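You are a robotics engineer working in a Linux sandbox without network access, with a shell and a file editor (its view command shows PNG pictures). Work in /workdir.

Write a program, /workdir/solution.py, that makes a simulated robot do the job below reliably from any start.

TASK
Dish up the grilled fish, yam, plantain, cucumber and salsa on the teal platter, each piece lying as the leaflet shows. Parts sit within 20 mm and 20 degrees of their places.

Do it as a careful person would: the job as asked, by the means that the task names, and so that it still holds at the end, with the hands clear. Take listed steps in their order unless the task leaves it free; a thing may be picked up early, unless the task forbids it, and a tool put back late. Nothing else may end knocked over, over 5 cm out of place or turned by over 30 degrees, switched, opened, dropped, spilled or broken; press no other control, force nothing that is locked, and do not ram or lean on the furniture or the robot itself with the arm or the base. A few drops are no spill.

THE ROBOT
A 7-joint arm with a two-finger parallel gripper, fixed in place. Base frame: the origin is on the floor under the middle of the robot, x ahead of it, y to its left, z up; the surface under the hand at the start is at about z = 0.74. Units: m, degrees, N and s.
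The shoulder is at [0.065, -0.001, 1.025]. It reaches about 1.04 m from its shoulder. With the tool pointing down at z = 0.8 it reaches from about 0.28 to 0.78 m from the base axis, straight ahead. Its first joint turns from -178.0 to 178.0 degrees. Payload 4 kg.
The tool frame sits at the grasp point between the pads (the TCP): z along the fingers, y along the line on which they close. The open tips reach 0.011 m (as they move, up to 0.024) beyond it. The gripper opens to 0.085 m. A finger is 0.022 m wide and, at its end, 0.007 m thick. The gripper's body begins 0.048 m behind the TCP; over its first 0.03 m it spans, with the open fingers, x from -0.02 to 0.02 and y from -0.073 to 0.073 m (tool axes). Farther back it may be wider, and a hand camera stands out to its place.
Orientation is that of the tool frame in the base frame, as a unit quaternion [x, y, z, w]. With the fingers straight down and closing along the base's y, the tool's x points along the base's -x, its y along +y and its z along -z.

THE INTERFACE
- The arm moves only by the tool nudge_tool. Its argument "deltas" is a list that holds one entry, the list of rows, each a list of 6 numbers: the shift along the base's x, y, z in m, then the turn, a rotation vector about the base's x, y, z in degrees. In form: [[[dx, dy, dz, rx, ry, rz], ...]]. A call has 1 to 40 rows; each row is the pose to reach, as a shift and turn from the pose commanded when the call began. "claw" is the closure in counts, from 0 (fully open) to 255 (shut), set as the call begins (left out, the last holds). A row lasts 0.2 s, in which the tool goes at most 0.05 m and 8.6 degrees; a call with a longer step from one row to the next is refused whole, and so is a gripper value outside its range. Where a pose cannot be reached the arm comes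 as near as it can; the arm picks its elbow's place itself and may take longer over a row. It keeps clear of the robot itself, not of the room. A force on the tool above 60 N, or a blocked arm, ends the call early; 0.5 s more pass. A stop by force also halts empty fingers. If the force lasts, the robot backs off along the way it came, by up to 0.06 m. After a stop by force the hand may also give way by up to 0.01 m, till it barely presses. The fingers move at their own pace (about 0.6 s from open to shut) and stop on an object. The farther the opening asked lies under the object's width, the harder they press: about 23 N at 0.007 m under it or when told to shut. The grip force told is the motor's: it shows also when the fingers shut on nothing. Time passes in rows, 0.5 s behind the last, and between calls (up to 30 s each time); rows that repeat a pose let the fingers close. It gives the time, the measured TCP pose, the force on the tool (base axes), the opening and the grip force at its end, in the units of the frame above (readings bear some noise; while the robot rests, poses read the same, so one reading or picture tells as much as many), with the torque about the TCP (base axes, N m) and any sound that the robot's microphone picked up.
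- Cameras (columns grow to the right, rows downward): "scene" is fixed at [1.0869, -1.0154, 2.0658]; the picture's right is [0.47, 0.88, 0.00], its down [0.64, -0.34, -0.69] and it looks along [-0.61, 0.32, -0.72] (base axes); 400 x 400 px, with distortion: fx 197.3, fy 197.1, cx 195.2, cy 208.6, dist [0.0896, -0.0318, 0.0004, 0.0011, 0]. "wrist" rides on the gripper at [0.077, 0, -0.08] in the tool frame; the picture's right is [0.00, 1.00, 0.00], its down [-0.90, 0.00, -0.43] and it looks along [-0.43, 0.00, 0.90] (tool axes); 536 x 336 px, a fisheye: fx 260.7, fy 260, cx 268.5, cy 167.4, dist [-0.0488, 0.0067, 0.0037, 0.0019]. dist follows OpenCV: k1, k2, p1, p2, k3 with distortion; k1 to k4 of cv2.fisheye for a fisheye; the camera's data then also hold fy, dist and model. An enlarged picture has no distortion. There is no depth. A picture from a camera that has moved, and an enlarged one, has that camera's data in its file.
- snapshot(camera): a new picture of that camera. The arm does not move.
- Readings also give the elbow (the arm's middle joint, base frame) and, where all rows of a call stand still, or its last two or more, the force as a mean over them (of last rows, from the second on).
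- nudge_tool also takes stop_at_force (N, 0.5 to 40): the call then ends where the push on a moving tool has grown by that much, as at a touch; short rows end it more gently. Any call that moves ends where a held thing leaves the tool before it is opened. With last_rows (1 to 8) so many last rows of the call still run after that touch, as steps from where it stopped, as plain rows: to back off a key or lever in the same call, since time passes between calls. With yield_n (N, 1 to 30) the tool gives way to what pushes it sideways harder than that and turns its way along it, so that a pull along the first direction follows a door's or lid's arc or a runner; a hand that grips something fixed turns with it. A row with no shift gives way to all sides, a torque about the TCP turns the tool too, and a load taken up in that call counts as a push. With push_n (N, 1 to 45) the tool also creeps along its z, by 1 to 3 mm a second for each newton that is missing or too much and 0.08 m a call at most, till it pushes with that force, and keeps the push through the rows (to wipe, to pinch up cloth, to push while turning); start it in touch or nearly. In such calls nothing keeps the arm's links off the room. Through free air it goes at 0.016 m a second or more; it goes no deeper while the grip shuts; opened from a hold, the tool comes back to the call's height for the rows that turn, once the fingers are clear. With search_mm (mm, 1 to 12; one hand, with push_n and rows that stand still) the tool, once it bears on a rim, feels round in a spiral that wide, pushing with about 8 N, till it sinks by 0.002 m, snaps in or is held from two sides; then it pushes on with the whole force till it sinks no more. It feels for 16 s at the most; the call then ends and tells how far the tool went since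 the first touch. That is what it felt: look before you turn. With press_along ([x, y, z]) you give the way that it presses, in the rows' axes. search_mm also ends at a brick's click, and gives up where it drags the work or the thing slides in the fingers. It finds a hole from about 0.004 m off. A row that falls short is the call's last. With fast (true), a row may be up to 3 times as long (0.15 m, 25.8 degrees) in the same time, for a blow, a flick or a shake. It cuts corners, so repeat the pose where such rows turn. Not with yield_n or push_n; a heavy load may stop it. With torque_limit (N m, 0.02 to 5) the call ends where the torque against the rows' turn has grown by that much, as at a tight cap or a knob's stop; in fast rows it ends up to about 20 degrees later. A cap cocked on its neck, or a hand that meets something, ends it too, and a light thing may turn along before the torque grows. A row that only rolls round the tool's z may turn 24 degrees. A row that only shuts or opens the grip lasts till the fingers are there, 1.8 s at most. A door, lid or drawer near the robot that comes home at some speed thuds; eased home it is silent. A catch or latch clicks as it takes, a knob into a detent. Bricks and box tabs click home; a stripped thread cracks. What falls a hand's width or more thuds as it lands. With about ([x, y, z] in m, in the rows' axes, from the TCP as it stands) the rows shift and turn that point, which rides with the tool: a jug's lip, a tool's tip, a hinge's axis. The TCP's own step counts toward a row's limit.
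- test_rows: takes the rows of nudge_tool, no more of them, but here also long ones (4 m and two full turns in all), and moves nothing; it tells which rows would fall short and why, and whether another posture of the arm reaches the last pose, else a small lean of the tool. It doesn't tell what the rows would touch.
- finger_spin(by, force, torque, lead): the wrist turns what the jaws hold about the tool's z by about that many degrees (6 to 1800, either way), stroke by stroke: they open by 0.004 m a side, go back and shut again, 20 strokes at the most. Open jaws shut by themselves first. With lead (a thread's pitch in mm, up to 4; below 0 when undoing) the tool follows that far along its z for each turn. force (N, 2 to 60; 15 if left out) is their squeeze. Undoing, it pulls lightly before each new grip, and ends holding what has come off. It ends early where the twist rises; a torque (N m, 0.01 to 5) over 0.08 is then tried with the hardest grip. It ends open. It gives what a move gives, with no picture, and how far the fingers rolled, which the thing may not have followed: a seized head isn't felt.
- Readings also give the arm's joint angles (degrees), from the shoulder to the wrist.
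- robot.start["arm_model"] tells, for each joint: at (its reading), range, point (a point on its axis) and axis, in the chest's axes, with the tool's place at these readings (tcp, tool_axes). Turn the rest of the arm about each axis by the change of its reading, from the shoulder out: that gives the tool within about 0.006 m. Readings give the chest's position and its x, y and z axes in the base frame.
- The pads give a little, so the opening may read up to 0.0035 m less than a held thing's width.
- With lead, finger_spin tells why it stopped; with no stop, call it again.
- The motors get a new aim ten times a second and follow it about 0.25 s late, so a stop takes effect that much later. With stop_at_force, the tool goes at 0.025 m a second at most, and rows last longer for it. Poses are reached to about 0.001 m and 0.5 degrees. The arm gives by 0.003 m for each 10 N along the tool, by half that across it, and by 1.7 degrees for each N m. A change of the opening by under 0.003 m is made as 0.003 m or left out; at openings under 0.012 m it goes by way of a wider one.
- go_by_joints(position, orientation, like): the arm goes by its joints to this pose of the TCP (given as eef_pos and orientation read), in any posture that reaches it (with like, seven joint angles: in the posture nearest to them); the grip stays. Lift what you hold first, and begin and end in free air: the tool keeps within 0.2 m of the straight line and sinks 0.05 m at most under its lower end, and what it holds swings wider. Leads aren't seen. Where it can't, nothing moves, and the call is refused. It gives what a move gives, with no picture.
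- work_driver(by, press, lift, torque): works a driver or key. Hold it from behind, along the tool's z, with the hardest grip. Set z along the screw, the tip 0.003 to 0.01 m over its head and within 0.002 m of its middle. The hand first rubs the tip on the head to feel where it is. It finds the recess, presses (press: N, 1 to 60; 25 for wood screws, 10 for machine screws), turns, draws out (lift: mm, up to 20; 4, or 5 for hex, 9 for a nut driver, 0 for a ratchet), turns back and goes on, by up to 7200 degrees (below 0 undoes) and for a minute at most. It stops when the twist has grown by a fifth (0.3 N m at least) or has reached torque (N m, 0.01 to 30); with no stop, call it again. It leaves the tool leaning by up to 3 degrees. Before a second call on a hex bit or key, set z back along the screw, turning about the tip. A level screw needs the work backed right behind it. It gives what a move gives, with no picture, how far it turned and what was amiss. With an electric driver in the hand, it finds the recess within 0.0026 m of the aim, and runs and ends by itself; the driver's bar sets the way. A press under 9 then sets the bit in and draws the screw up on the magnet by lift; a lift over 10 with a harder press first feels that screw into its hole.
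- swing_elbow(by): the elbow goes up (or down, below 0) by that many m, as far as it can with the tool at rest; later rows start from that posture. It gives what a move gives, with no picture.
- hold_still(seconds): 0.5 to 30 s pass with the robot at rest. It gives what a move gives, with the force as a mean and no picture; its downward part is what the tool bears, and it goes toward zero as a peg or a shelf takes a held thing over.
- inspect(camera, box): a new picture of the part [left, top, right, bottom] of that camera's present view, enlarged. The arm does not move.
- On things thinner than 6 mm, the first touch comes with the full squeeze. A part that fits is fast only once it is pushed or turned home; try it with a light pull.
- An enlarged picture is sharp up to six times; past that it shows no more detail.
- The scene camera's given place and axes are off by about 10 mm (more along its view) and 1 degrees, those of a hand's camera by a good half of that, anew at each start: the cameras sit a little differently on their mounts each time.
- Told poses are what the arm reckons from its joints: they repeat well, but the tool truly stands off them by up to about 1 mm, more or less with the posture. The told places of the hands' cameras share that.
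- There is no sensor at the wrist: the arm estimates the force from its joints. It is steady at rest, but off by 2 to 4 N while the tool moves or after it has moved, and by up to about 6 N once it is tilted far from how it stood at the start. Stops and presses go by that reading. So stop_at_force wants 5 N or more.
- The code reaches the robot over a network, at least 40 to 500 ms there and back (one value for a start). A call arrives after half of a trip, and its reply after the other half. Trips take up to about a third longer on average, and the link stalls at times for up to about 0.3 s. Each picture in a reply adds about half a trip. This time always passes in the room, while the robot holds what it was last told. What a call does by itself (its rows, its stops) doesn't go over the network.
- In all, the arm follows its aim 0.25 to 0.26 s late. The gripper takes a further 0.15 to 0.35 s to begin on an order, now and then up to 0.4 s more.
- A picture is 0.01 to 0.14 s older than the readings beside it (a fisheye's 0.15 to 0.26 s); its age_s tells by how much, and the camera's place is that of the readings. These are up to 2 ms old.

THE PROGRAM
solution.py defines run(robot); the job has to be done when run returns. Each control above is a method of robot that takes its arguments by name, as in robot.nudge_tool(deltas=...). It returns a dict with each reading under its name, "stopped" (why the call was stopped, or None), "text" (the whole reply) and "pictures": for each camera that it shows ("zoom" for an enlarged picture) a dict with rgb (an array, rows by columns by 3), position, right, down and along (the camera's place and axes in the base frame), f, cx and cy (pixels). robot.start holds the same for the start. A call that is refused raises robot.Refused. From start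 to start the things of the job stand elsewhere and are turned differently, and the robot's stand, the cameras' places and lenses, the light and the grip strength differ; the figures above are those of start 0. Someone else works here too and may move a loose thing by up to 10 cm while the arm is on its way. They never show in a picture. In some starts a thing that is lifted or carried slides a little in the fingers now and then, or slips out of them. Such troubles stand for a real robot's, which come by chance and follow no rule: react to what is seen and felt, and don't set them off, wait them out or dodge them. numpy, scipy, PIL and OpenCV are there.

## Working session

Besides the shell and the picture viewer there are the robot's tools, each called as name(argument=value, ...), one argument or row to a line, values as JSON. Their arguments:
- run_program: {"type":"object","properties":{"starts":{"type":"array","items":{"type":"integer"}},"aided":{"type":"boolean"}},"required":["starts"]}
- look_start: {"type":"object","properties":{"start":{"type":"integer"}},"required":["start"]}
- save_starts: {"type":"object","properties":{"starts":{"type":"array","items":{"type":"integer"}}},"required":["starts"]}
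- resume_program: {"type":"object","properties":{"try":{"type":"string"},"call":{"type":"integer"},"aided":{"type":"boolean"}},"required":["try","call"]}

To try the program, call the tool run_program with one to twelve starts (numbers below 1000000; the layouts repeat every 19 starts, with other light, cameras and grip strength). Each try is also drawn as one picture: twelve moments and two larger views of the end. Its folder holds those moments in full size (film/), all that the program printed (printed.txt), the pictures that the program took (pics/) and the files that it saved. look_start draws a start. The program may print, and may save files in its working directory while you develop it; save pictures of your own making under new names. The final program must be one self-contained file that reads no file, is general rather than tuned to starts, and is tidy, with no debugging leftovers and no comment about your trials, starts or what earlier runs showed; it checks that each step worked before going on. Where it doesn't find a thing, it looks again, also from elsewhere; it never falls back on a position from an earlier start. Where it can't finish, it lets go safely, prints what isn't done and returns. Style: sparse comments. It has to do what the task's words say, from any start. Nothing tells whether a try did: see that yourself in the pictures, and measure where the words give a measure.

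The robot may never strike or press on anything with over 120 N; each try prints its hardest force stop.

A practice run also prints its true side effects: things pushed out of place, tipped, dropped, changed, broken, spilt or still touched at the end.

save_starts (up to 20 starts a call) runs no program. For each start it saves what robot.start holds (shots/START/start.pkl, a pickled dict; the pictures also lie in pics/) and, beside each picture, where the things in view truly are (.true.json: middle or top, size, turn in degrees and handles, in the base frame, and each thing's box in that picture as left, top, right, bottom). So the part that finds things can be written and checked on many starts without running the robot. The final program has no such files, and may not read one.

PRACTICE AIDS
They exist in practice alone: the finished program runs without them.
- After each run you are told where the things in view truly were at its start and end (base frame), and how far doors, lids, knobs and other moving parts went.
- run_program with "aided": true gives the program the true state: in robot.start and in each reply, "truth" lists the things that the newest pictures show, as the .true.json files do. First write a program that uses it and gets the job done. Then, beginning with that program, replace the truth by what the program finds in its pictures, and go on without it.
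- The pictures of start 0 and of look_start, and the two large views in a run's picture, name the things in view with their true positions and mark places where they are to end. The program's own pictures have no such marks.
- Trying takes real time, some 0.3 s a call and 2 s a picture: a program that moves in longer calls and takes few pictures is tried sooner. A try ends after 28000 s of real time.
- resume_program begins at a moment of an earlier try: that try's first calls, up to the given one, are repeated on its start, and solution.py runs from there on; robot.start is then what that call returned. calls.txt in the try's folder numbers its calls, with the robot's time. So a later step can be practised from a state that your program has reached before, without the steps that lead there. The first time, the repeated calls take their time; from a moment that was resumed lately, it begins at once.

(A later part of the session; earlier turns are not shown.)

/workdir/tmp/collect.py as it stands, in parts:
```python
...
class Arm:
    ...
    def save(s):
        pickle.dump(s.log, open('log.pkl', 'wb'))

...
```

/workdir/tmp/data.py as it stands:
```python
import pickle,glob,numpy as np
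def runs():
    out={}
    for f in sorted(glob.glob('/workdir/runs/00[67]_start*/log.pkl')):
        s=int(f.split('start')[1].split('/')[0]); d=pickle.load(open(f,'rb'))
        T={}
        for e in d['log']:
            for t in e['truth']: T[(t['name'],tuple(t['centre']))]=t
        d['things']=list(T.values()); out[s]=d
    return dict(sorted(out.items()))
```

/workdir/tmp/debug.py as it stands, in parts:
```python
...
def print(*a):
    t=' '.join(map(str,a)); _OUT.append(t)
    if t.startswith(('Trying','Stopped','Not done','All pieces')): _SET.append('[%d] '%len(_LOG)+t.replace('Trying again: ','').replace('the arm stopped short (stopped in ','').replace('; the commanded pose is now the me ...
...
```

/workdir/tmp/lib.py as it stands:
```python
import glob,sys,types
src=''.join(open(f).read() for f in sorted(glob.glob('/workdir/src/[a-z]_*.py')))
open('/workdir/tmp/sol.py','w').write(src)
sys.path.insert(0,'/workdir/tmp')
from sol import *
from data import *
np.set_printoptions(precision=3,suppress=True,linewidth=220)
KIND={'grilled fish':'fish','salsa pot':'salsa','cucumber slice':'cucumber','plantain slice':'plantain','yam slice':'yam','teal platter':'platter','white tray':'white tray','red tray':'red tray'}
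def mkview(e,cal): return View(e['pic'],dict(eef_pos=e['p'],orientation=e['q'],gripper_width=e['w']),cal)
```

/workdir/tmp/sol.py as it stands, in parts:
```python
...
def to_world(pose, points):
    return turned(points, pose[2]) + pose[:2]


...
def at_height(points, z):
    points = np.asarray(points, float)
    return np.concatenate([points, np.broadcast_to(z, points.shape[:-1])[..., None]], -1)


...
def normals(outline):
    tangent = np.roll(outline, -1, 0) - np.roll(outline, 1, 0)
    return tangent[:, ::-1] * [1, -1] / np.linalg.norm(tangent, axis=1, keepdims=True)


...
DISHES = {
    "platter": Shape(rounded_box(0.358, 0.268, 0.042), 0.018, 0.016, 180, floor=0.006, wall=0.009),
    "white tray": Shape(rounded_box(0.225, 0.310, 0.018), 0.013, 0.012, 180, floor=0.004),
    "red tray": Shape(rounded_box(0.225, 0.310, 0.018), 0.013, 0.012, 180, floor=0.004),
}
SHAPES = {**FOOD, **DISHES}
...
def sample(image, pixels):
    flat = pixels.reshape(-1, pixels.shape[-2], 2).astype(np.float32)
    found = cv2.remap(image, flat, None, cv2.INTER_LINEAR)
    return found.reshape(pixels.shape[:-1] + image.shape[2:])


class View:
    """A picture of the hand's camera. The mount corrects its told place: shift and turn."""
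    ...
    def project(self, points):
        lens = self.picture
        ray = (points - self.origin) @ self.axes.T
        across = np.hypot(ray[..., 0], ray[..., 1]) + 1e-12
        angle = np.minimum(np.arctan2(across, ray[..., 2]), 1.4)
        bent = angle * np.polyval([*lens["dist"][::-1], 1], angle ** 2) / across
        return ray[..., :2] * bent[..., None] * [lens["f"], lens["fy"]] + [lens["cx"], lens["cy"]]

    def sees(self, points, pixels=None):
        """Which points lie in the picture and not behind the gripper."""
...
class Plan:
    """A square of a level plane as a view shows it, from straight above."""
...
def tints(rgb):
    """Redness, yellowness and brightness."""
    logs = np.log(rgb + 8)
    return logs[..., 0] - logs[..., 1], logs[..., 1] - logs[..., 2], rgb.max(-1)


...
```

```bash
cd /workdir/tmp; cat > mont.py <<'E'
import sys,numpy as np,cv2
from PIL import Image
T=[]
for s in sys.argv[1:]:
    im=np.array(Image.open(f'/workdir/shots/{s}/pics/000_wrist.png').convert('RGB')); im=cv2.resize(im,(357,224),interpolation=cv2.INTER_AREA); cv2.putText(im,s,(4,24),0,.7,(255,0,255),2); T.append(im)
n=5
while len(T)%n: T.append(T[0]*0)
Image.fromarray(np.vstack([np.hstack(T[i:i+n]) for i in range(0,len(T),n)])).save('/workdir/tmp/l.png')
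E
python mont.py 57 $(seq 200 218)
cat > tint2.py <<'E'
from lib import *
import pickle
S=pickle.load(open('surveys.pkl','rb'))
for s,L in S.items():
    C={}
    for e in L:
        v=mkview(e,e['mount'])
        for t in e['truth']:
            k=KIND.get(t['name'])
            if not k: continue
            pose=np.r_[t['centre'][:2],t['yaw']]; sh=SHAPES[k]
            pts=np.vstack([sh.outline*f for f in ((0.3,0.5,0.7,0.85) if k in DISHES else (0.25,0.45,0.65))])
            P=at_height(to_world(pose,pts),t['centre'][2]+(0 if k in DISHES else sh.edge_z-sh.height/2))
            ok=v.sees(P)
            if ok.mean()<.8 or np.linalg.norm(v.origin[:2]-pose[:2])>1.1*(v.origin[2]-.74): continue
            C.setdefault(k,[]).append(np.median(tints(np.float32(sample(v.rgb,v.project(P[ok])[None])[0])),axis=1))
    print('%3d'%s,' | '.join('%s %5.2f %5.2f %3.0f'%(k[:2],*np.median(C[k],0)) if k in C else ' '*18 for k in ('white tray','platter','red tray','yam','plantain','cucumber','fish')))
E
python tint2.py
```

```text
  0 wh  0.04  0.06 242 | pl -0.11  0.01 108 | re  0.71  0.17 182 | ya  0.06  0.19 252 | pl  0.24  0.74 250 | cu -0.01  0.12 255 | fi  0.30  0.47 202
  1 wh  0.04  0.08 240 | pl -0.11  0.06  96 | re  0.71  0.20 147 | ya  0.04  0.19 251 | pl  0.22  0.77 250 | cu -0.02  0.28 220 | fi  0.35  0.57 158
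  2 wh  0.04  0.10 194 | pl -0.15  0.03  64 | re  0.80  0.21 122 | ya  0.08  0.27 206 | pl  0.32  0.97 210 | cu -0.03  0.27 212 | fi  0.33  0.51 154
  3 wh  0.03  0.07 206 | pl -0.13  0.01  69 | re  0.78  0.18 150 | ya  0.07  0.24 229 | pl  0.30  0.85 219 | cu -0.01  0.25 234 | fi  0.34  0.52 188
  4 wh  0.03  0.05 225 | pl -0.13  0.01  94 | re  0.65  0.18 227 | ya  0.06  0.19 236 | pl  0.27  0.83 237 | cu -0.00  0.01 248 | fi  0.26  0.41 218
  5 wh  0.04  0.08 222 | pl -0.11  0.04  84 | re  0.73  0.19 152 | ya  0.08  0.24 231 | pl  0.28  0.90 232 | cu -0.02  0.27 228 | fi  0.35  0.54 167
  6 wh  0.02  0.08 254 | pl -0.08  0.07  92 | re  0.73  0.19 152 | ya  0.01  0.16 255 | pl  0.12  0.66 255 | cu -0.00  0.30 216 | fi  0.38  0.58 165
  7 wh  0.04  0.09 253 | pl -0.12  0.05  97 | re  0.66  0.19 182 | ya  0.03  0.21 255 | pl  0.22  0.79 254 | cu  0.00  0.24 247 | fi  0.34  0.56 188
  8 wh  0.03  0.04 240 | pl -0.13 -0.02  90 | re  0.77  0.12 142 | ya  0.07  0.19 249 | pl  0.26  0.86 252 | cu -0.03  0.22 223 | fi  0.35  0.52 161
  9 wh -0.01  0.03 236 | pl -0.19 -0.03  92 | re  0.76  0.11 151 | ya  0.00  0.14 238 | pl  0.21  0.83 232 | cu -0.06  0.20 236 | fi  0.31  0.47 161
 10 wh  0.06  0.08 215 | pl -0.08  0.07  93 | re  0.64  0.19 156 | ya  0.10  0.26 235 | pl  0.35  1.07 229 | cu -0.00  0.24 240 | fi  0.35  0.54 172
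 11 wh  0.06  0.09 241 | pl -0.07  0.06  90 | re  0.68  0.17 160 | ya  0.08  0.26 253 | pl  0.27  0.99 254 | cu  0.01  0.27 227 | fi  0.38  0.56 173
 12 wh -0.06  0.02 190 | pl -0.23 -0.03  75 | re  0.63  0.10 122 | ya -0.02  0.20 197 | pl  0.23  0.99 188 | cu -0.10  0.17 208 | fi  0.26  0.43 136
 13 wh  0.03  0.08 218 | pl -0.10  0.04  85 | re  0.59  0.17 156 | ya  0.06  0.25 227 | pl  0.28  0.96 227 | cu -0.02  0.29 222 | fi  0.36  0.54 158
 14 wh  0.03  0.08 238 | pl -0.08  0.05  95 | re  0.74  0.20 148 | ya  0.08  0.24 247 | pl  0.27  0.81 233 | cu -0.01  0.28 232 | fi  0.36  0.56 171
 15 wh  0.07  0.14 194 | pl -0.12  0.07  66 | re  0.62  0.20 167 | ya  0.10  0.31 214 | pl  0.38  1.24 205 | cu  0.00  0.24 223 | fi  0.33  0.55 179
 16 wh  0.04  0.07 192 | pl -0.11  0.03  62 | re  0.82  0.21  95 | ya  0.08  0.24 196 | pl  0.31  1.01 203 | cu -0.02  0.31 155 | fi  0.38  0.52 107
 18 wh  0.06  0.10 252 | pl -0.15  0.06  82 | re  0.79  0.22 156 | ya  0.05  0.27 254 | pl  0.32  1.04 254 | cu -0.01  0.29 241 | fi  0.34  0.55 183
 20 wh  0.05  0.11 254 | pl -0.05  0.09 114 | re  0.68  0.22 197 | ya  0.01  0.23 255 | pl  0.17  0.83 255 | cu  0.00  0.18 255 | fi  0.34  0.55 216
 21 wh  0.00  0.04 216 | pl -0.17  0.01  80 | re  0.82  0.22 160 | ya  0.02  0.16 220 | pl  0.19  0.71 219 | cu -0.02  0.17 238 | fi  0.34  0.55 178
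 24 wh  0.06  0.05 230 | pl -0.12  0.00  75 | re  0.74  0.16 148 | ya  0.07  0.19 239 | pl  0.26  0.74 239 | cu -0.03  0.22 218 | fi  0.32  0.46 157
 26 wh  0.06  0.09 230 | pl -0.11  0.06  74 | re  0.84  0.22 135 | ya  0.08  0.24 241 | pl  0.29  0.94 239 | cu -0.01  0.31 196 | fi  0.38  0.61 144
 28 wh -0.01  0.03 228 | pl -0.18  0.00  82 | re  0.77  0.16 104 | ya  0.02  0.16 238 | pl  0.23  0.88 230 | cu -0.08  0.26 190 | fi  0.31  0.56 132
 29 wh  0.02  0.05 241 | pl -0.13  0.03  86 | re  0.72  0.17 148 | ya  0.04  0.19 253 | pl  0.25  0.99 246 | cu -0.02  0.29 222 | fi  0.36  0.50 150
 31 wh  0.02  0.08 224 | pl -0.14  0.04  85 | re  0.67  0.17 151 | ya  0.05  0.24 236 | pl  0.27  1.01 233 | cu -0.05  0.20 238 | fi  0.29  0.47 174
 37 wh  0.05  0.09 230 | pl -0.08  0.06  92 | re  0.79  0.21 149 | ya  0.09  0.25 245 | pl  0.30  0.90 243 | cu  0.00  0.27 218 | fi  0.37  0.58 174
 42 wh  0.04  0.07 243 | pl -0.09  0.04  93 | re  0.71  0.18 156 | ya  0.07  0.23 255 | pl  0.26  0.94 254 | cu -0.01  0.25 234 | fi  0.36  0.53 173
 48 wh  0.06  0.06 212 | pl -0.12  0.01  71 | re  0.74  0.17 161 | ya  0.10  0.24 219 | pl  0.35  1.11 214 | cu  0.00  0.19 234 | fi  0.37  0.48 168
 53 wh  0.09  0.11 237 | pl -0.07  0.06  77 | re  0.71  0.18 162 | ya  0.11  0.26 246 | pl  0.37  1.13 245 | cu  0.02  0.26 224 | fi  0.36  0.48 175
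 57 wh  0.13  0.11 230 | pl -0.05  0.07  80 | re  0.70  0.21 173 | ya  0.12  0.24 254 | pl  0.34  0.82 245 | cu  0.05  0.22 247 | fi  0.40  0.62 184
```

View /workdir/tmp/l.png

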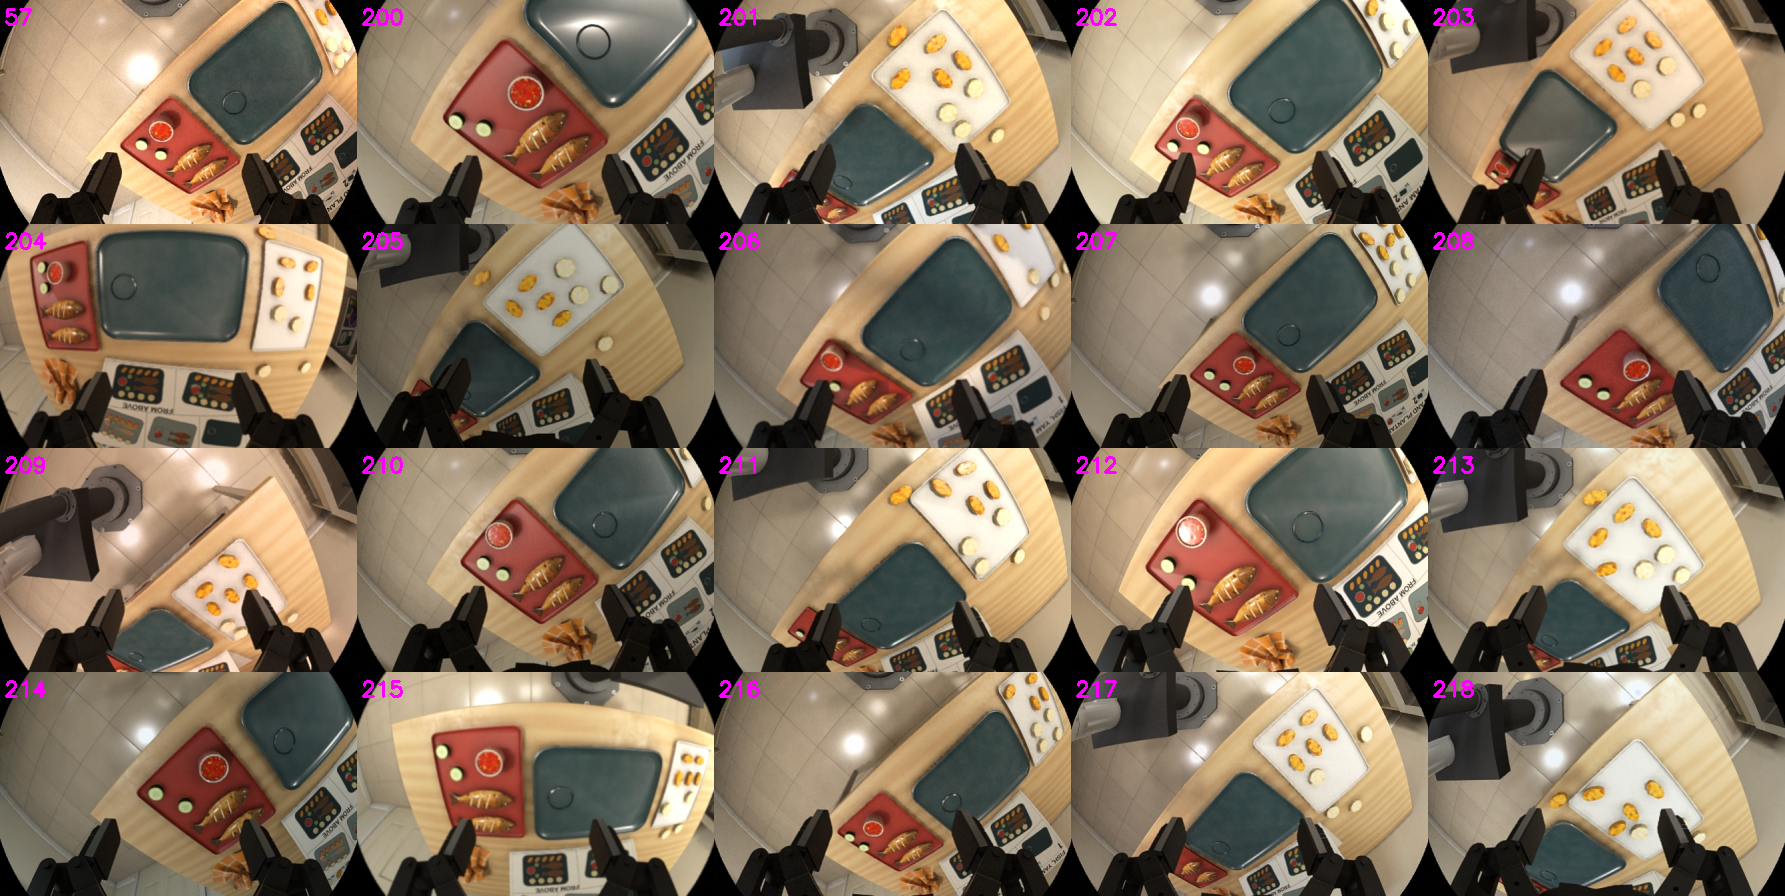

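save_starts(
  starts=[219,220,221,222,223,224,225,226,227,228,229,230,231,232,233,234,235,236,237,238],
)

```text
shots/219: start.pkl, pics/000_scene.true.json, pics/000_wrist.true.json
shots/220: start.pkl, pics/000_scene.true.json, pics/000_wrist.true.json
shots/221: start.pkl, pics/000_scene.true.json, pics/000_wrist.true.json
shots/222: start.pkl, pics/000_scene.true.json, pics/000_wrist.true.json
shots/223: start.pkl, pics/000_scene.true.json, pics/000_wrist.true.json
shots/224: start.pkl, pics/000_scene.true.json, pics/000_wrist.true.json
shots/225: start.pkl, pics/000_scene.true.json, pics/000_wrist.true.json
shots/226: start.pkl, pics/000_scene.true.json, pics/000_wrist.true.json
shots/227: start.pkl, pics/000_scene.true.json, pics/000_wrist.true.json
shots/228: start.pkl, pics/000_scene.true.json, pics/000_wrist.true.json
shots/229: start.pkl, pics/000_scene.true.json, pics/000_wrist.true.json
shots/230: start.pkl, pics/000_scene.true.json, pics/000_wrist.true.json
shots/231: start.pkl, pics/000_scene.true.json, pics/000_wrist.true.json
shots/232: start.pkl, pics/000_scene.true.json, pics/000_wrist.true.json
shots/233: start.pkl, pics/000_scene.true.json, pics/000_wrist.true.json
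shots/234: start.pkl, pics/000_scene.true.json, pics/000_wrist.true.json
shots/235: start.pkl, pics/000_scene.true.json, pics/000_wrist.true.json
shots/236: start.pkl, pics/000_scene.true.json, pics/000_wrist.true.json
shots/237: start.pkl, pics/000_scene.true.json, pics/000_wrist.true.json
shots/238: start.pkl, pics/000_scene.true.json, pics/000_wrist.true.json
```

save_starts(
  starts=[239,240,241,242,243,244,245,246,247,248,249,250,251,252,253,254,255,256,257,258],
)

```text
shots/239: start.pkl, pics/000_scene.true.json, pics/000_wrist.true.json
shots/240: start.pkl, pics/000_scene.true.json, pics/000_wrist.true.json
shots/241: start.pkl, pics/000_scene.true.json, pics/000_wrist.true.json
shots/242: start.pkl, pics/000_scene.true.json, pics/000_wrist.true.json
shots/243: start.pkl, pics/000_scene.true.json, pics/000_wrist.true.json
shots/244: start.pkl, pics/000_scene.true.json, pics/000_wrist.true.json
shots/245: start.pkl, pics/000_scene.true.json, pics/000_wrist.true.json
shots/246: start.pkl, pics/000_scene.true.json, pics/000_wrist.true.json
shots/247: start.pkl, pics/000_scene.true.json, pics/000_wrist.true.json
shots/248: start.pkl, pics/000_scene.true.json, pics/000_wrist.true.json
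shots/249: start.pkl, pics/000_scene.true.json, pics/000_wrist.true.json
shots/250: start.pkl, pics/000_scene.true.json, pics/000_wrist.true.json
shots/251: start.pkl, pics/000_scene.true.json, pics/000_wrist.true.json
shots/252: start.pkl, pics/000_scene.true.json, pics/000_wrist.true.json
shots/253: start.pkl, pics/000_scene.true.json, pics/000_wrist.true.json
shots/254: start.pkl, pics/000_scene.true.json, pics/000_wrist.true.json
shots/255: start.pkl, pics/000_scene.true.json, pics/000_wrist.true.json
shots/256: start.pkl, pics/000_scene.true.json, pics/000_wrist.true.json
shots/257: start.pkl, pics/000_scene.true.json, pics/000_wrist.true.json
shots/258: start.pkl, pics/000_scene.true.json, pics/000_wrist.true.json
```

save_starts(
  starts=[259,260,261,262,263,264,265,266,267,268,269,270,271,272,273,274,275,276,277,278],
)

```text
shots/259: start.pkl, pics/000_scene.true.json, pics/000_wrist.true.json
shots/260: start.pkl, pics/000_scene.true.json, pics/000_wrist.true.json
shots/261: start.pkl, pics/000_scene.true.json, pics/000_wrist.true.json
shots/262: start.pkl, pics/000_scene.true.json, pics/000_wrist.true.json
shots/263: start.pkl, pics/000_scene.true.json, pics/000_wrist.true.json
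shots/264: start.pkl, pics/000_scene.true.json, pics/000_wrist.true.json
shots/265: start.pkl, pics/000_scene.true.json, pics/000_wrist.true.json
shots/266: start.pkl, pics/000_scene.true.json, pics/000_wrist.true.json
shots/267: start.pkl, pics/000_scene.true.json, pics/000_wrist.true.json
shots/268: start.pkl, pics/000_scene.true.json, pics/000_wrist.true.json
shots/269: start.pkl, pics/000_scene.true.json, pics/000_wrist.true.json
shots/270: start.pkl, pics/000_scene.true.json, pics/000_wrist.true.json
shots/271: start.pkl, pics/000_scene.true.json, pics/000_wrist.true.json
shots/272: start.pkl, pics/000_scene.true.json, pics/000_wrist.true.json
shots/273: start.pkl, pics/000_scene.true.json, pics/000_wrist.true.json
shots/274: start.pkl, pics/000_scene.true.json, pics/000_wrist.true.json
shots/275: start.pkl, pics/000_scene.true.json, pics/000_wrist.true.json
shots/276: start.pkl, pics/000_scene.true.json, pics/000_wrist.true.json
shots/277: start.pkl, pics/000_scene.true.json, pics/000_wrist.true.json
shots/278: start.pkl, pics/000_scene.true.json, pics/000_wrist.true.json
```

save_starts(
  starts=[279,280,281,282,283,284,285,286,287,288,289,290,291,292,293,294,295,296,297,298],
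)

```text
shots/279: start.pkl, pics/000_scene.true.json, pics/000_wrist.true.json
shots/280: start.pkl, pics/000_scene.true.json, pics/000_wrist.true.json
shots/281: start.pkl, pics/000_scene.true.json, pics/000_wrist.true.json
shots/282: start.pkl, pics/000_scene.true.json, pics/000_wrist.true.json
shots/283: start.pkl, pics/000_scene.true.json, pics/000_wrist.true.json
shots/284: start.pkl, pics/000_scene.true.json, pics/000_wrist.true.json
shots/285: start.pkl, pics/000_scene.true.json, pics/000_wrist.true.json
shots/286: start.pkl, pics/000_scene.true.json, pics/000_wrist.true.json
shots/287: start.pkl, pics/000_scene.true.json, pics/000_wrist.true.json
shots/288: start.pkl, pics/000_scene.true.json, pics/000_wrist.true.json
shots/289: start.pkl, pics/000_scene.true.json, pics/000_wrist.true.json
shots/290: start.pkl, pics/000_scene.true.json, pics/000_wrist.true.json
shots/291: start.pkl, pics/000_scene.true.json, pics/000_wrist.true.json
shots/292: start.pkl, pics/000_scene.true.json, pics/000_wrist.true.json
shots/293: start.pkl, pics/000_scene.true.json, pics/000_wrist.true.json
shots/294: start.pkl, pics/000_scene.true.json, pics/000_wrist.true.json
shots/295: start.pkl, pics/000_scene.true.json, pics/000_wrist.true.json
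shots/296: start.pkl, pics/000_scene.true.json, pics/000_wrist.true.json
shots/297: start.pkl, pics/000_scene.true.json, pics/000_wrist.true.json
shots/298: start.pkl, pics/000_scene.true.json, pics/000_wrist.true.json
```

```bash
cd /workdir/tmp; ls ../shots | wc -l; python - <<'E'
import json,pickle
d=json.load(open('/workdir/shots/200/pics/000_wrist.true.json')); print(type(d), str(d)[:500])
s=pickle.load(open('/workdir/shots/200/start.pkl','rb')); print(s.keys(), s['pictures']['wrist'].keys())
E
```

```text
119
<class 'dict'> {'time_s': 0.0, 'things': [{'name': 'teal platter', 'centre': [0.387, 0.261, 0.749], 'size': [0.36, 0.27, 0.018], 'yaw': -46.0, 'tilt': 0, 'foot_top_z': [0.74, 0.758], 'box': [247, -116, 538, 164]}, {'name': 'grilled fish', 'centre': [0.719, 0.13, 0.755], 'size': [0.175, 0.057, 0.023], 'yaw': -45.0, 'tilt': 0, 'foot_top_z': [0.744, 0.767], 'box': [255, 204, 351, 274]}, {'name': 'grilled fish', 'centre': [0.662, 0.073, 0.755], 'size': [0.175, 0.057, 0.023], 'yaw': -45.0, 'tilt': 0, 'foot_top_z': 
dict_keys(['stopped', 'text', 'time', 'eef_pos', 'orientation', 'ft_force', 'ft_torque', 'gripper_width', 'gripper_force', 'joint angles', 'elbow', 'chest position', 'chest axes', 'pictures', 'arm_model']) dict_keys(['position', 'right', 'down', 'along', 'f', 'cx', 'cy', 'fy', 'dist', 'model', 'age_s', 'rgb'])
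```

```bash
cd /workdir/tmp; cat > tint3.py <<'E'
from lib import *
import pickle,json,os
def starts():
    for s in sorted(map(int,os.listdir('/workdir/shots'))):
        st=pickle.load(open(f'/workdir/shots/{s}/start.pkl','rb'))
        T=json.load(open(f'/workdir/shots/{s}/pics/000_wrist.true.json'))['things']
        yield s,View(st['pictures']['wrist'],st,np.zeros(6)),T
def colours(v,T):
    C={}
    for t in T:
        k=KIND.get(t['name'])
        if not k: continue
        pose=np.r_[t['centre'][:2],t['yaw']]; sh=SHAPES[k]
        pts=np.vstack([sh.outline*f for f in ((0.3,0.5,0.7,0.85) if k in DISHES else (0.25,0.45))])
        P=at_height(to_world(pose,pts),t['centre'][2]+(0 if k in DISHES else sh.edge_z-sh.height/2))
        ok=v.sees(P)
        if ok.mean()<.5 or np.linalg.norm(v.origin[:2]-pose[:2])>1.2*(v.origin[2]-.74): continue
        C.setdefault(k,[]).append(np.median(tints(np.float32(sample(v.rgb,v.project(P[ok])[None])[0])),axis=1))
    return {k:np.median(c,0) for k,c in C.items()}
def wood(v):
    p=Plan(v,v.origin,0.5,0.74,0.005); r,y,b=[a[p.seen] for a in tints(p.rgb)]
    m=(r>0.03)&(r<0.4)&(y>0.22)&(y<0.65)&(b>100)
    return np.array([np.median(r[m]),np.median(y[m]),np.median(b[m]),m.mean()])
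if __name__=='__main__':
    R=[]
    for s,v,T in starts():
        C=colours(v,T); C['wood']=wood(v); R.append((s,C))
    for k in ('wood',*SHAPES):
        A=np.array([np.r_[C[k][:3],C['wood'][:3]] for s,C in R if k in C])
        if not len(A): continue
        D=np.c_[A[:,:2]-A[:,3:5],A[:,2]/A[:,5]]
        print('%-10s n=%3d'%(k,len(A)),'min',A[:,:3].min(0),'med',np.median(A[:,:3],0),'max',A[:,:3].max(0),'sd',A[:,:3].std(0),'| rel sd',D.std(0))
    print(np.percentile([C['wood'][3] for s,C in R],[0,10,50,100]))
    for i,n in enumerate('red yellow bright'.split()):
        o=sorted(R,key=lambda r:r[1]['wood'][i]); print(n,[(s,round(C['wood'][i],2)) for s,C in o[:4]+o[-4:]])
E
python tint3.py 2>&1 | sed 's/np.float64//g'
```

```text
wood       n=119 min [  0.044   0.26  130.41 ] med [  0.179   0.33  191.945] max [  0.292   0.408 238.289] sd [ 0.033  0.026 23.913] | rel sd [0. 0. 0.]
fish       n= 54 min [ 0.231  0.467 99.5  ] med [  0.355   0.586 169.125] max [  0.493   0.738 240.   ] sd [ 0.063  0.062 29.838] | rel sd [0.059 0.055 0.12 ]
salsa      n= 59 min [  0.016   0.    124.5  ] med [  1.089   0.519 195.   ] max [  1.329   0.755 255.   ] sd [ 0.33   0.216 29.398] | rel sd [0.334 0.225 0.128]
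cucumber   n= 49 min [-0.073  0.085 25.5  ] med [ -0.011   0.283 218.5  ] max [  0.072   0.398 255.   ] sd [ 0.026  0.055 42.944] | rel sd [0.031 0.058 0.213]
plantain   n= 83 min [  0.062   0.212 158.   ] med [  0.276   0.936 238.75 ] max [  0.381   1.42  255.   ] sd [ 0.07   0.273 20.824] | rel sd [0.06  0.274 0.096]
yam        n= 92 min [ -0.094   0.077 158.   ] med [  0.058   0.23  241.75 ] max [  0.135   0.337 255.   ] sd [ 0.037  0.046 21.574] | rel sd [0.031 0.04  0.096]
platter    n= 96 min [-0.376 -0.1   49.   ] med [-0.17   0.038 77.   ] max [  0.027   0.122 126.   ] sd [ 0.063  0.033 14.841] | rel sd [0.05  0.03  0.078]
white tray n= 55 min [ -0.126   0.    155.   ] med [  0.038   0.08  235.   ] max [  0.198   0.167 255.   ] sd [ 0.041  0.033 22.513] | rel sd [0.017 0.023 0.079]
red tray   n= 38 min [  0.424   0.09  104.   ] med [  0.681   0.184 148.   ] max [  0.884   0.251 194.   ] sd [ 0.121  0.042 22.193] | rel sd [0.124 0.049 0.069]
[0.01  0.208 0.298 0.543]
red [(230, (0.04)), (12, (0.1)), (9, (0.11)), (218, (0.12)), (209, (0.23)), (57, (0.25)), (298, (0.25)), (255, (0.29))]
yellow [(208, (0.26)), (295, (0.27)), (220, (0.27)), (9, (0.28)), (221, (0.38)), (10, (0.38)), (203, (0.38)), (15, (0.41))]
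bright [(285, (130.41)), (233, (141.0)), (12, (143.43)), (214, (144.81)), (243, (231.5)), (232, (231.7)), (221, (231.92)), (229, (238.29))]
```

```bash
cd /workdir/tmp; cat > tint4.py <<'E'
from tint3 import *
def band(vs,pl,ds,mode):
    o=DISHES['platter'].outline
    P=at_height(to_world(pl,np.vstack([o+d*normals(o) for d in ds])),0.74)
    rgb=np.vstack([np.float32(sample(cv2.GaussianBlur(v.rgb,(0,0),1),v.project(P)[None])[0])[v.sees(P)] for v in vs])
    r,y,b=tints(rgb)
    if mode>=1:
        m=(r<0.42)&(y>0.2)&(y<0.6); rgb=rgb[m]; b=b[m]
    if mode==2: rgb=rgb[b>np.median(b)]
    return np.array(tints(np.median(rgb,0))),len(rgb)
S=pickle.load(open('surveys.pkl','rb'))
D=[]
for s,L in S.items():
    vs=[mkview(e,np.zeros(6)) for e in L[:4]]
    pl=[t for e in L for t in e['truth'] if t['name']=='teal platter'][0]; pl=np.r_[pl['centre'][:2],pl['yaw']]
    Cs=[colours(v,e['truth']) for v,e in zip(vs,L)]
    C={k:np.median([c[k] for c in Cs if k in c],0) for k in SHAPES if any(k in c for c in Cs)}
    D.append((s,vs,pl,C))
for ds in ((.01,.015,.02),(.01,.02,.03,.04,.05,.06),(.02,.04,.06,.08,.1)):
  for mode in (0,1,2):
    W=np.array([band(vs,pl,ds,mode)[0] for s,vs,pl,C in D]); print(ds,mode,np.median(W,0),W.std(0))
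    print('    ',*['%s %s'%(k[:3],np.array([C[k][:2]-w[:2] for (s,vs,pl,C),w in zip(D,W) if k in C and C[k][2]<248]).std(0)) for k in ('white tray','yam','cucumber','platter')])
E
python tint4.py
```

```text
(0.01, 0.015, 0.02) 0 [  0.194   0.317 163.   ] [ 0.035  0.034 21.703]
     whi [0.021 0.021] yam [0.023 0.033] cuc [0.052 0.064] pla [0.041 0.018]
(0.01, 0.015, 0.02) 1 [  0.196   0.331 167.   ] [ 0.031  0.028 19.592]
     whi [0.011 0.016] yam [0.014 0.031] cuc [0.053 0.057] pla [0.037 0.015]
(0.01, 0.015, 0.02) 2 [  0.189   0.321 179.5  ] [ 0.033  0.03  19.576]
     whi [0.013 0.017] yam [0.014 0.027] cuc [0.055 0.056] pla [0.037 0.013]
(0.01, 0.02, 0.03, 0.04, 0.05, 0.06) 0 [  0.194   0.325 171.5  ] [ 0.037  0.032 19.137]
     whi [0.011 0.02 ] yam [0.015 0.031] cuc [0.05  0.053] pla [0.036 0.017]
(0.01, 0.02, 0.03, 0.04, 0.05, 0.06) 1 [  0.201   0.338 173.5  ] [ 0.032  0.027 19.075]
     whi [0.009 0.013] yam [0.01  0.026] cuc [0.056 0.056] pla [0.036 0.013]
(0.01, 0.02, 0.03, 0.04, 0.05, 0.06) 2 [  0.192   0.327 188.5  ] [ 0.034  0.029 19.894]
     whi [0.013 0.014] yam [0.011 0.023] cuc [0.057 0.056] pla [0.036 0.011]
(0.02, 0.04, 0.06, 0.08, 0.1) 0 [  0.19    0.318 175.75 ] [ 0.038  0.038 18.102]
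     whi [0.014 0.024] yam [0.017 0.03 ] cuc [0.05  0.056] pla [0.032 0.021]
(0.02, 0.04, 0.06, 0.08, 0.1) 1 [  0.202   0.341 176.   ] [ 0.032  0.026 18.343]
     whi [0.009 0.015] yam [0.009 0.029] cuc [0.056 0.056] pla [0.035 0.015]
(0.02, 0.04, 0.06, 0.08, 0.1) 2 [  0.188   0.328 191.5  ] [ 0.035  0.03  19.668]
     whi [0.015 0.017] yam [0.012 0.024] cuc [0.056 0.055] pla [0.036 0.014]
```

```bash
cd /workdir; grep -n "go_by" runs/051_start57/calls.txt | head -8 | cut -c1-400; sed -n 52,72p runs/051_start57/dbg.txt | cut -c1-250; sed -n '/^def steps_between/,$p' src/d_plan.py | head -5; grep -n "^def \|^class " src/d_plan.py
```

```text
33:33 135.4 s go_by_joints
118:118 316.2 s go_by_joints
252:252 565.9 s go_by_joints
271:271 633.8 s go_by_joints
337:337 781.1 s go_by_joints
362:362 847.0 s go_by_joints
411:411 977.8 s go_by_joints
488:488 1116.7 s go_by_joints
 view 25 n=11 f0/-0 f2/-1
 view 26 n=11 s4 c3 c5
 view 27 n=11 c2 f3/-1
 view 28 n=11 p1/-1 f4/-0 y3 f4/0 y1
 view 29 n=12 c2 c2 s1 f1/0 f2/-0 p584/-25L16m-0.16
 view 30 n=14 p1/0 p8/-0L16 y350L16m-0.03
 view 31 n=14 p1/1L16 p1/-1 p1/1 p1/1 y0 y0
 tri plantain False 0 lift 16.0 1/1 true lift 0.4 T0
 tri plantain False 0 lift 16.0 1/1 true lift 0.4 T0
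 elbow [64.9, 61.9, -68.5] [98.7, 36.6, -13.3]
 tri plantain False 0 lift 16.0 1/1 true lift 0.4 T0
 SHORT [  0.0839   0.5267   1.0762 111.4354  22.814 ] [ 0.0827  0.5095  1.1431 87.4519 31.    ] [101.3, 16.3, 27.9, 87.7, 156.3, -60.7, -135.6] None
 elbow [101.3, 16.3, 27.9] [101.4, 16.3, 27.9]
 SHORT [ 0.0821  0.5131  1.126  93.5179 29.2521] [ 0.0827  0.5095  1.1431 87.4519 31.    ] [85.0, 7.2, 0.1, 91.3, 174.7, -52.8, -169.4] None
 elbow [85.0, 7.2, 0.1] [85.0, 7.2, 0.1]
 SHORT [ 0.0822  0.5133  1.1259 93.5179 29.2521] [ 0.0827  0.5095  1.1431 87.4519 31.    ] [85.0, 7.2, 0.1, 91.2, 174.7, -52.8, -169.3] None
 elbow [85.0, 7.2, 0.1] [85.0, 7.2, 0.1]
 SHORT [ 0.0822  0.5132  1.1259 93.5179 29.2521] [ 0.0827  0.5095  1.1431 87.4519 31.    ] [85.0, 7.2, 0.1, 91.2, 174.7, -52.8, -169.3] None
 UNWIND ([85.0, 7.2, 0.1, 91.2, 174.7, -52.8, -169.3], array([ 0.0822,  0.5132,  1.1259, 93.5179, 29.2521])) [85.0, 7.2, 0.1, 91.2, 174.7, -52.8, -169.3] None
 SHORT [ 0.0832  0.5134  1.1261 93.0068 29.2512] [ 0.0946  0.5723  0.8877 -3.0163  0.    ] [85.2, 7.2, 0.2, 91.2, 175.0, -52.7, -170.0] None
 elbow [85.2, 7.2, 0.2] [85.2, 7.2, 0.2]
def steps_between(start, end, shift, turn):
    return max(np.linalg.norm(end[:3] - start[:3]) / shift, np.linalg.norm(end[3:] - start[3:]) / turn)


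def arc(first, last, bulge):
15:def azimuth(point):
19:def radius_of(point):
23:def polar(radius, angle):
27:def hand_axes(hand):
32:def leeway(hand):
46:def gap(local, boxes):
55:def clearance(points, hand, opening, stroke=0.0):
70:def near(points, centre, radius):
76:class Hold:
111:def holds(kind):
139:class Stance:
148:def risk(room):
152:def stances(hold, pose, base, heading=None):
162:def taking(hold, piece, base, points):
175:def leaving(hold, target, base, points, heading=None):
188:class Transfer:
196:def plan_transfer(table, piece, target, limit=np.inf):
212:def plan_parking(table, piece, target, limit=np.inf):
235:def plan_push(table, piece):
254:def room_at(kind, pose, points):
268:def steps_between(start, end, shift, turn):
272:def arc(first, last, bulge):
280:def route(start, goal, points, opening, hold=None):
302:def vantage(point, distance, heading, lean, points):
```

```bash
cd /workdir; cat src/d_plan.py
```

```text
# ---------------------------------------------------------------- planning
# A hand pose is (x, y, z, heading, lean): the heading is the way to the camera's side,
# and with a positive lean the fingers point that way.

SHOULDER = np.array([0.06, 0.0, 1.025])
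UPPER_ARM, FOREARM, WRIST_TO_TCP = 0.4208, 0.3143, 0.3095
CAMERA_AT, CAMERA_ALONG = np.array([0.077, 0.0, -0.08]), np.array([-0.43, 0.0, 0.90])
OPEN = 0.085
SWING = 48
CEILING = TABLE_Z + 0.42
UP = np.array([0.0, 0.0, 1.0, 0.0, 0.0])


def azimuth(point):
    return np.degrees(np.arctan2(point[1], point[0] - SHOULDER[0]))


def radius_of(point):
    return np.linalg.norm(point[:2] - SHOULDER[:2])


def polar(radius, angle):
    return SHOULDER[:2] + radius * unit(angle)


def hand_axes(hand):
    (x, y), (c, s) = unit(hand[3]), unit(hand[4])
    return np.array([[c * x, y, s * x], [c * y, -x, s * y], [s, 0, -c]])


def leeway(hand):
    """How far within the arm's limits a pose is: 0 at a limit, 1 or more at ease."""
    fingers = hand_axes(hand)[:, 2]
    wrist = hand[:3] - WRIST_TO_TCP * fingers
    distance, out = np.linalg.norm(wrist - SHOULDER), radius_of(wrist)
    droop = np.clip((distance ** 2 + FOREARM ** 2 - UPPER_ARM ** 2) / (2 * distance * FOREARM), -1, 1)
    pitch = np.arctan2(wrist[2] - SHOULDER[2], out) - np.arccos(droop)
    forearm = np.append(np.cos(pitch) * unit(azimuth(wrist)), np.sin(pitch))
    bend = np.degrees(np.arccos(np.clip(forearm @ fingers, -1, 1)))
    stoop = np.degrees(np.arcsin(np.clip((out - FOREARM * np.cos(pitch)) / UPPER_ARM, -1, 1)))
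    return min((0.728 - distance) / 0.04, (distance - 0.265) / 0.06, (out - 0.15) / 0.08, stoop / 20,
               (115 - bend) / 20, (172 - abs(hand[3] - azimuth(wrist))) / 60)


def gap(local, boxes):
    """Least distance from the points to the boxes (x0, y0, z0, x1, y1, z1), mirrored in y."""
    if len(local) == 0:
        return np.inf
    local = np.column_stack([local[:, 0], np.abs(local[:, 1]), local[:, 2]])
    beyond = np.maximum(boxes[:, None, :3] - local, local - boxes[:, None, 3:])
    return (np.linalg.norm(np.maximum(beyond, 0), axis=2) + np.minimum(beyond.max(2), 0)).min()


def clearance(points, hand, opening, stroke=0.0):
    """Least distance of the points from the hand, whose fingers each close by the stroke."""
    tip, half = tip_reach(opening - 2 * stroke), opening / 2
    boxes = np.array([
        [-0.011, half - stroke, tip - 0.04, 0.011, half + 0.007, tip],
        [-0.0075, half, tip - 0.04, 0.0075, half + 0.0145, tip - 0.006],
        [-0.02, -1, -0.08, 0.02, half + 0.033, tip - 0.038],
        [-0.02, -1, -0.08, 0.02, 0.073, -0.048],
        [-0.05, -1, -0.36, 0.05, 0.05, -0.078],
        [0.02, -1, -0.14, 0.105, 0.05, -0.055],
    ])
    local = (points - hand[:3]) @ hand_axes(hand)
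    return gap(local[(np.abs(local[:, :2]) < [0.13, 0.1]).all(1)], boxes)


def near(points, centre, radius):
    """The points that a hand over the centre could meet; it may lean out farther higher up."""
    return points[np.linalg.norm(points[:, :2] - centre[:2], axis=1) < radius + 2 * (points[:, 2] - TABLE_Z)]


@dataclass
class Hold:
    """How a piece sits in the hand."""
    kind: str
    pose: np.ndarray       # under the TCP, with x along the heading
    depth: float           # from the TCP down to its foot
    lean: float
    width: float
    cost: float

    def hand_for(self, pose, base):
        heading = azimuth(pose) + wrap(pose[2] - self.pose[2] - azimuth(pose))
        return np.array([*(pose[:2] - turned(self.pose[:2], heading)), base + self.depth, heading, self.lean])

    def under(self, hand):
        """The piece's pose and the height of its foot."""
        return np.r_[hand[:2] + turned(self.pose[:2], hand[3]), hand[3] + self.pose[2]], hand[2] - self.depth

    def laid(self):
        """The hold for putting the piece down: a slice taken on edge is leant over till it will fall flat."""
        if self.kind in NEEDED:
            return self
        shape, swing = FOOD[self.kind], SWING if self.lean <= 0 else -SWING
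        ahead, up = turned([self.pose[0], shape.edge_z - self.depth], swing)
        sag = unit(SWING) @ [shape.edge_z, shape.outline[:, 1].max()]
        return replace(self, kind=self.kind.removesuffix(ON_EDGE), pose=np.array([ahead, 0, 90]), depth=sag - up,
                       lean=self.lean + swing)

    def clearance(self, points, hand):
        pose, foot = self.under(hand)
        shape = FOOD[self.kind]
        length, width = shape.outline.max(0)
        local = np.c_[to_local(pose, points[:, :2]), points[:, 2] - foot]
        return gap(local, np.array([[-length, -1, 0, length, width, shape.height]]))


def holds(kind):
    """The ways to hold a piece, the best first. Each choice comes with its cost."""
    shape = FOOD[kind]
    turns = {"fish": [(0, 0), (180, 0)],
             "plantain": [(0, 0), (90, 5), (75, 6), (105, 6), (60, 8), (120, 8)]}.get(kind, [(0, 0)])
    rises = {"salsa": [(0, 0)], "fish": [(0, 0), (0.002, 2)]}.get(
        kind, [(0, 0), (0.002, 0.8), (0.0045, 3), (0.007, 6.5)])
    shifts = [(0, 0)] if kind in ("salsa", "fish") else [(0, 0), (0.005, 2), (-0.005, 2)]
    leans = range(-24, 49, 6)
    if kind not in NEEDED:
        turns, rises, shifts = [(90, 0)], rises[:3], shifts[:1]
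        leans = [lean for lean in leans if lean + SWING in leans or lean - SWING in leans]
    found = []
    for (turn, awkward), (rise, shallow), (shift, lopsided), lean in product(turns, rises, shifts, leans):
        width = shape.width if turn % 180 == 0 else np.ptp(turned(shape.outline, turn)[:, 1])
        tip, (c, s) = tip_reach(width), unit(abs(lean))
        # Put the middle of the pad, at the height where it meets the piece, on the grip point.
        meets = max(shape.edge_z - shape.tip_z - rise - 0.003, 0.006)
        back = meets * s / c
        middle = (min(meets * c / max(s, 1e-6), 0.022 / c - back) - back) / 2
        ahead = shift + np.sign(lean) * (tip * s - 0.011 * c + middle)
        pose = np.r_[[ahead, 0] - turned([shape.grip_x, 0], turn), turn]
        cost = awkward + shallow + lopsided + (lean / 14 if lean > 0 else -lean / 9) * (2 if turn % 180 else 1)
        found.append(Hold(kind, pose, shape.tip_z + rise + tip * c + 0.011 * s, lean, width, cost))
    return sorted(found, key=lambda hold: hold.cost)


@dataclass
class Stance:
    hand: np.ndarray
    opening: float
    cost: float


NO_STANCE = Stance(None, OPEN, np.inf)


def risk(room):
    return 20 * np.exp(-room / 0.002)


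def stances(hold, pose, base, heading=None):
    """The hand poses within reach that put the held piece at this pose, each with its effort."""
    for turn in np.arange(0, 360, FOOD[hold.kind].period or 10):
        hand = hold.hand_for(pose + [0, 0, turn], base)
        ease = min(leeway(hand), leeway(hand + 0.05 * UP))
        twist = abs(hand[3] - (azimuth(hand) if heading is None else heading))
        if ease > 0.2:
            yield hand, 2 * max(0, 1 - ease) ** 2 + twist / 200


def taking(hold, piece, base, points):
    best = NO_STANCE
    for hand, effort in stances(hold, piece.pose, base):
        effort += sum(5 * np.exp(-np.sum(((hand - miss)[2:] / [0.004, 15, 9]) ** 2)) for miss in piece.misses)
        for play in (0.01, 0.007, 0.005, 0.0035):
            if effort + risk(play) < best.cost:
                opening = min(hold.width + 2 * play, OPEN)
                room = clearance(points, hand, opening, play)
                if room > 0.0005 and effort + risk(play) + risk(room) < best.cost:
                    best = Stance(hand, opening, effort + risk(play) + risk(room))
    return best


def leaving(hold, target, base, points, heading=None):
    best = NO_STANCE
    for hand, effort in stances(hold, target, base, heading):
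        room = clearance(points, hand, hold.width) if effort < best.cost else 0
        for play in (0.005, 0.003) if room > 0.001 else ():
            opening = min(hold.width + 2 * play, OPEN)
            cost = effort + risk(room) + 0.2 * (risk(play) + risk(clearance(points, hand, opening, play)))
            if cost < best.cost:
                best = Stance(hand, opening, cost)
    return best


@dataclass
class Transfer:
    piece: Piece
    target: np.ndarray
    cost: float
    hold: Hold = None
    take: Stance = None


def plan_transfer(table, piece, target, limit=np.inf):
    """The hold that serves best both to take the piece and to leave it at the target."""
    points = table.obstacles(without=piece)
    here, there = near(points, piece.pose, 0.09), near(points, target, 0.09)
    best = Transfer(piece, target, limit)
    for hold in holds(piece.kind):
        if hold.cost > best.cost:
            break
        take = taking(hold, piece, table.foot(piece), here)
        if hold.cost + take.cost < best.cost:
            cost = hold.cost + take.cost + leaving(hold.laid(), target, table.base(target), there).cost
            if cost < best.cost:
                best = Transfer(piece, target, cost, hold, take)
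    return best


def plan_parking(table, piece, target, limit=np.inf):
    """A transfer to a free spot on a tray, from which the piece can go on to the target, if it has one."""
    points = table.obstacles(without=piece)
    spots = []
    for kind, pose in table.dishes.items():
        length, width = DISHES[kind].outline.max(0) - 0.03
        for place, turn in product(patch(-length, length, -width, width, 0.0165), (0, 90, 180, 270)):
            spot = np.r_[to_world(pose, place), pose[2] + turn]
            if turn < (FOOD[piece.food].period or 1) and (kind != "platter" or len(table.dishes) == 1):
                room = room_at(piece.food, spot, near(points, spot, 0.1))
                if room > 0.008:
                    spots.append((abs(radius_of(spot) - 0.55) / 10 - min(room, 0.03), spot))
    best = Transfer(piece, target, limit)
    for _, spot in sorted(spots, key=lambda item: item[0])[:8]:
        first = plan_transfer(table, piece, spot, best.cost - 3)
        if first.hold and target is not None:
            others = replace(table, pieces=[other for other in table.pieces if other is not piece])
            first.cost += plan_transfer(others, Piece(piece.kind, spot), target, best.cost).cost
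        if first.hold and first.cost + 2 < best.cost:
            best = replace(first, cost=first.cost + 2)
    return best


def plan_push(table, piece):
    """Hand poses before and after the shut fingers have pushed a piece a little, to where there is room."""
    shape, points = FOOD[piece.kind], near(table.obstacles(without=piece), piece.pose, 0.14)
    in_the_way = points[points[:, 2] > table.base(piece.pose) + 0.003]
    ends = {way: piece.pose + [*(0.025 * unit(way)), 0] for way in range(0, 360, 20)}
    inward = [way for way in ends if table.off_dishes(ends[way]) < max(table.off_dishes(piece.pose), 0) + 0.008]
    for way in sorted(inward, key=lambda way: -room_at(piece.kind, ends[way], in_the_way))[:9]:
        along, across = turned(shape.outline, piece.pose[2] - way).T
        behind = -along[np.abs(across) < 0.014].min()
        line = piece.pose[:2] + np.outer([-behind - 0.022, 0.012 - behind], unit(way))
        for rise, lean, turn in product((0.005, 0.01), (0, 12, 24, -12, 36, -24), (90, -90, 0, 180)):
            pointing = np.array([0, 0, 0, azimuth(piece.pose) + wrap(way + turn - azimuth(piece.pose)), lean])
            hands = [pointing + [*(tip - tip_reach(0) * hand_axes(pointing)[:, 2]), 0, 0]
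                     for tip in at_height(line, table.foot(piece) + rise + 0.011 * abs(unit(lean)[1]))]
            if all(leeway(hand) > 0.2 and clearance(points, hand, 0) > 0.002 for hand in np.linspace(*hands, 6)):
                return hands
    return None


def room_at(kind, pose, points):
    """The gap, seen from above, between a piece at this pose and the points."""
    local = to_local(pose, points[:, :2])
    outline = FOOD[kind].outline
    local = local[(np.abs(local) < outline.max(0) + 0.03).all(1)]
    if len(local) == 0:
        return 0.03
    offsets = local[:, None] - outline
    distances = np.linalg.norm(offsets, axis=2)
    nearest = distances.argmin(1)
    side = (offsets[np.arange(len(local)), nearest] * normals(outline)[nearest]).sum(1)
    return (distances.min(1) * np.sign(side)).min()


def steps_between(start, end, shift, turn):
    return max(np.linalg.norm(end[:3] - start[:3]) / shift, np.linalg.norm(end[3:] - start[3:]) / turn)


def arc(first, last, bulge):
    """Corners of a way round the shoulder."""
    ends = [np.r_[radius_of(end), azimuth(end), end[2:]] for end in (first, last)]
    corners = np.linspace(*ends, int(abs(ends[1][1] - ends[0][1]) / 45) + 3)
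    corners[1:-1, 0] += bulge
    return [np.r_[polar(*corner[:2]), corner[2:]] for corner in corners]


def route(start, goal, points, opening, hold=None):
    """Corners of the lowest clear way from start to a pose at or straight above the goal."""
    def clear(a, b):
        for hand in np.linspace(a, b, int(steps_between(a, b, 0.012, 6)) + 2):
            if leeway(hand) < 0 or clearance(points, hand, opening) < 0.008:
                return False
            if hold and hold.clearance(near(points, hand, 0.1), hand) < 0.014:
                return False
        return True

    lowest = min(start[2], goal[2]) if hold is None else max(start[2], goal[2]) + 0.015
    levels = lowest + np.array([0, 0.008, 0.016, 0.025, 0.04, 0.07, 0.12, 0.2, 0.3])
    for level in np.unique(np.minimum(levels, CEILING)):
        first, last = (end + max(level - end[2], 0) * UP for end in (start, goal))
        if not clear(first, first) or not clear(last, last):
            continue
        for way in [[first, last], *(arc(first, last, bulge) for bulge in (0, -0.06, -0.12, -0.2, 0.08, 0.16))]:
            if all(map(clear, way, way[1:])):
                return way
    return None


def vantage(point, distance, heading, lean, points):
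    """A clear pose, near this heading and lean, from which the camera sees the point above the fingers."""
    wishes = product(azimuth(point) + np.arange(-150, 151, 10), range(-12, 61, 6), (1, 1.25, 0.8))
    wishes = [(heading, lean, 1), *wishes]
    sight = CAMERA_ALONG + [0.06, 0, 0.03]
    for turn, tilt, scale in sorted(wishes, key=lambda wish: abs(wish[0] - heading) / 4 + abs(wish[1] - lean)
                                    + 80 * abs(wish[2] - 1)):
        hand = np.array([*point, turn, tilt])
        hand[:3] -= hand_axes(hand) @ (CAMERA_AT + scale * distance * sight)
        if leeway(hand) > 0.2 and clearance(points, hand, OPEN) > 0.015:
            return hand
    return None
```

```bash
cd /workdir; awk '$4=="snapshot"{n++} n>=31 && n<=33' runs/051_start57/calls.txt | head -30; cat > solution.py <<'E'
import numpy as np
from scipy.spatial.transform import Rotation
def axes(h,l):
    x,y,c,s=np.cos(np.radians(h)),np.sin(np.radians(h)),np.cos(np.radians(l)),np.sin(np.radians(l))
    return np.array([[c * x, y, s * x], [c * y, -x, s * y], [s, 0, -c]])
def run(robot):
    print(robot.start['joint angles'],robot.start['eef_pos'])
    for r,z,a,l in ((.51,1.143,87.45,31),(.51,1.143,87.45,0),(.51,1.1,87.45,31),(.45,1.2,87.45,31),(.51,1.143,67,31),(.51,1.143,45,31)):
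        p=[.06+r*np.cos(np.radians(a)),r*np.sin(np.radians(a)),z]
        try:
            o=robot.go_by_joints(position=p,orientation=Rotation.from_matrix(axes(a,l)).as_quat().tolist(),like=[a,10,0,80,0,70,0])
            print(r,z,a,l,'ok',o['joint angles'],o['stopped']); break
        except robot.Refused as e: print(r,z,a,l,e)
E
```

```text
69 229.8 s snapshot
70 235.0 s nudge_tool
71 235.0 s snapshot
72 240.0 s nudge_tool
73 240.0 s snapshot
74 246.3 s nudge_tool
```

```bash
cd /workdir; sed -n 72,100p runs/051_start57/calls.txt | tr '\n' ';'
```

```text
72 240.0 s nudge_tool;73 240.0 s snapshot;74 246.3 s nudge_tool;75 246.3 s snapshot;76 249.1 s swing_elbow;77 254.6 s nudge_tool;78 254.7 s snapshot;79 258.9 s nudge_tool;80 259.8 s swing_elbow;81 262.6 s nudge_tool;82 263.4 s swing_elbow;83 264.2 s nudge_tool;84 265.1 s swing_elbow;85 265.8 s nudge_tool;86 267.3 s nudge_tool;87 268.1 s swing_elbow;88 269.7 s nudge_tool;89 270.6 s swing_elbow;90 272.3 s nudge_tool;91 273.2 s swing_elbow;92 274.0 s nudge_tool;93 275.3 s nudge_tool;94 276.2 s swing_elbow;95 277.6 s nudge_tool;96 278.4 s swing_elbow;97 279.8 s nudge_tool;98 280.7 s swing_elbow;99 282.0 s nudge_tool;100 284.1 s nudge_tool;
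```

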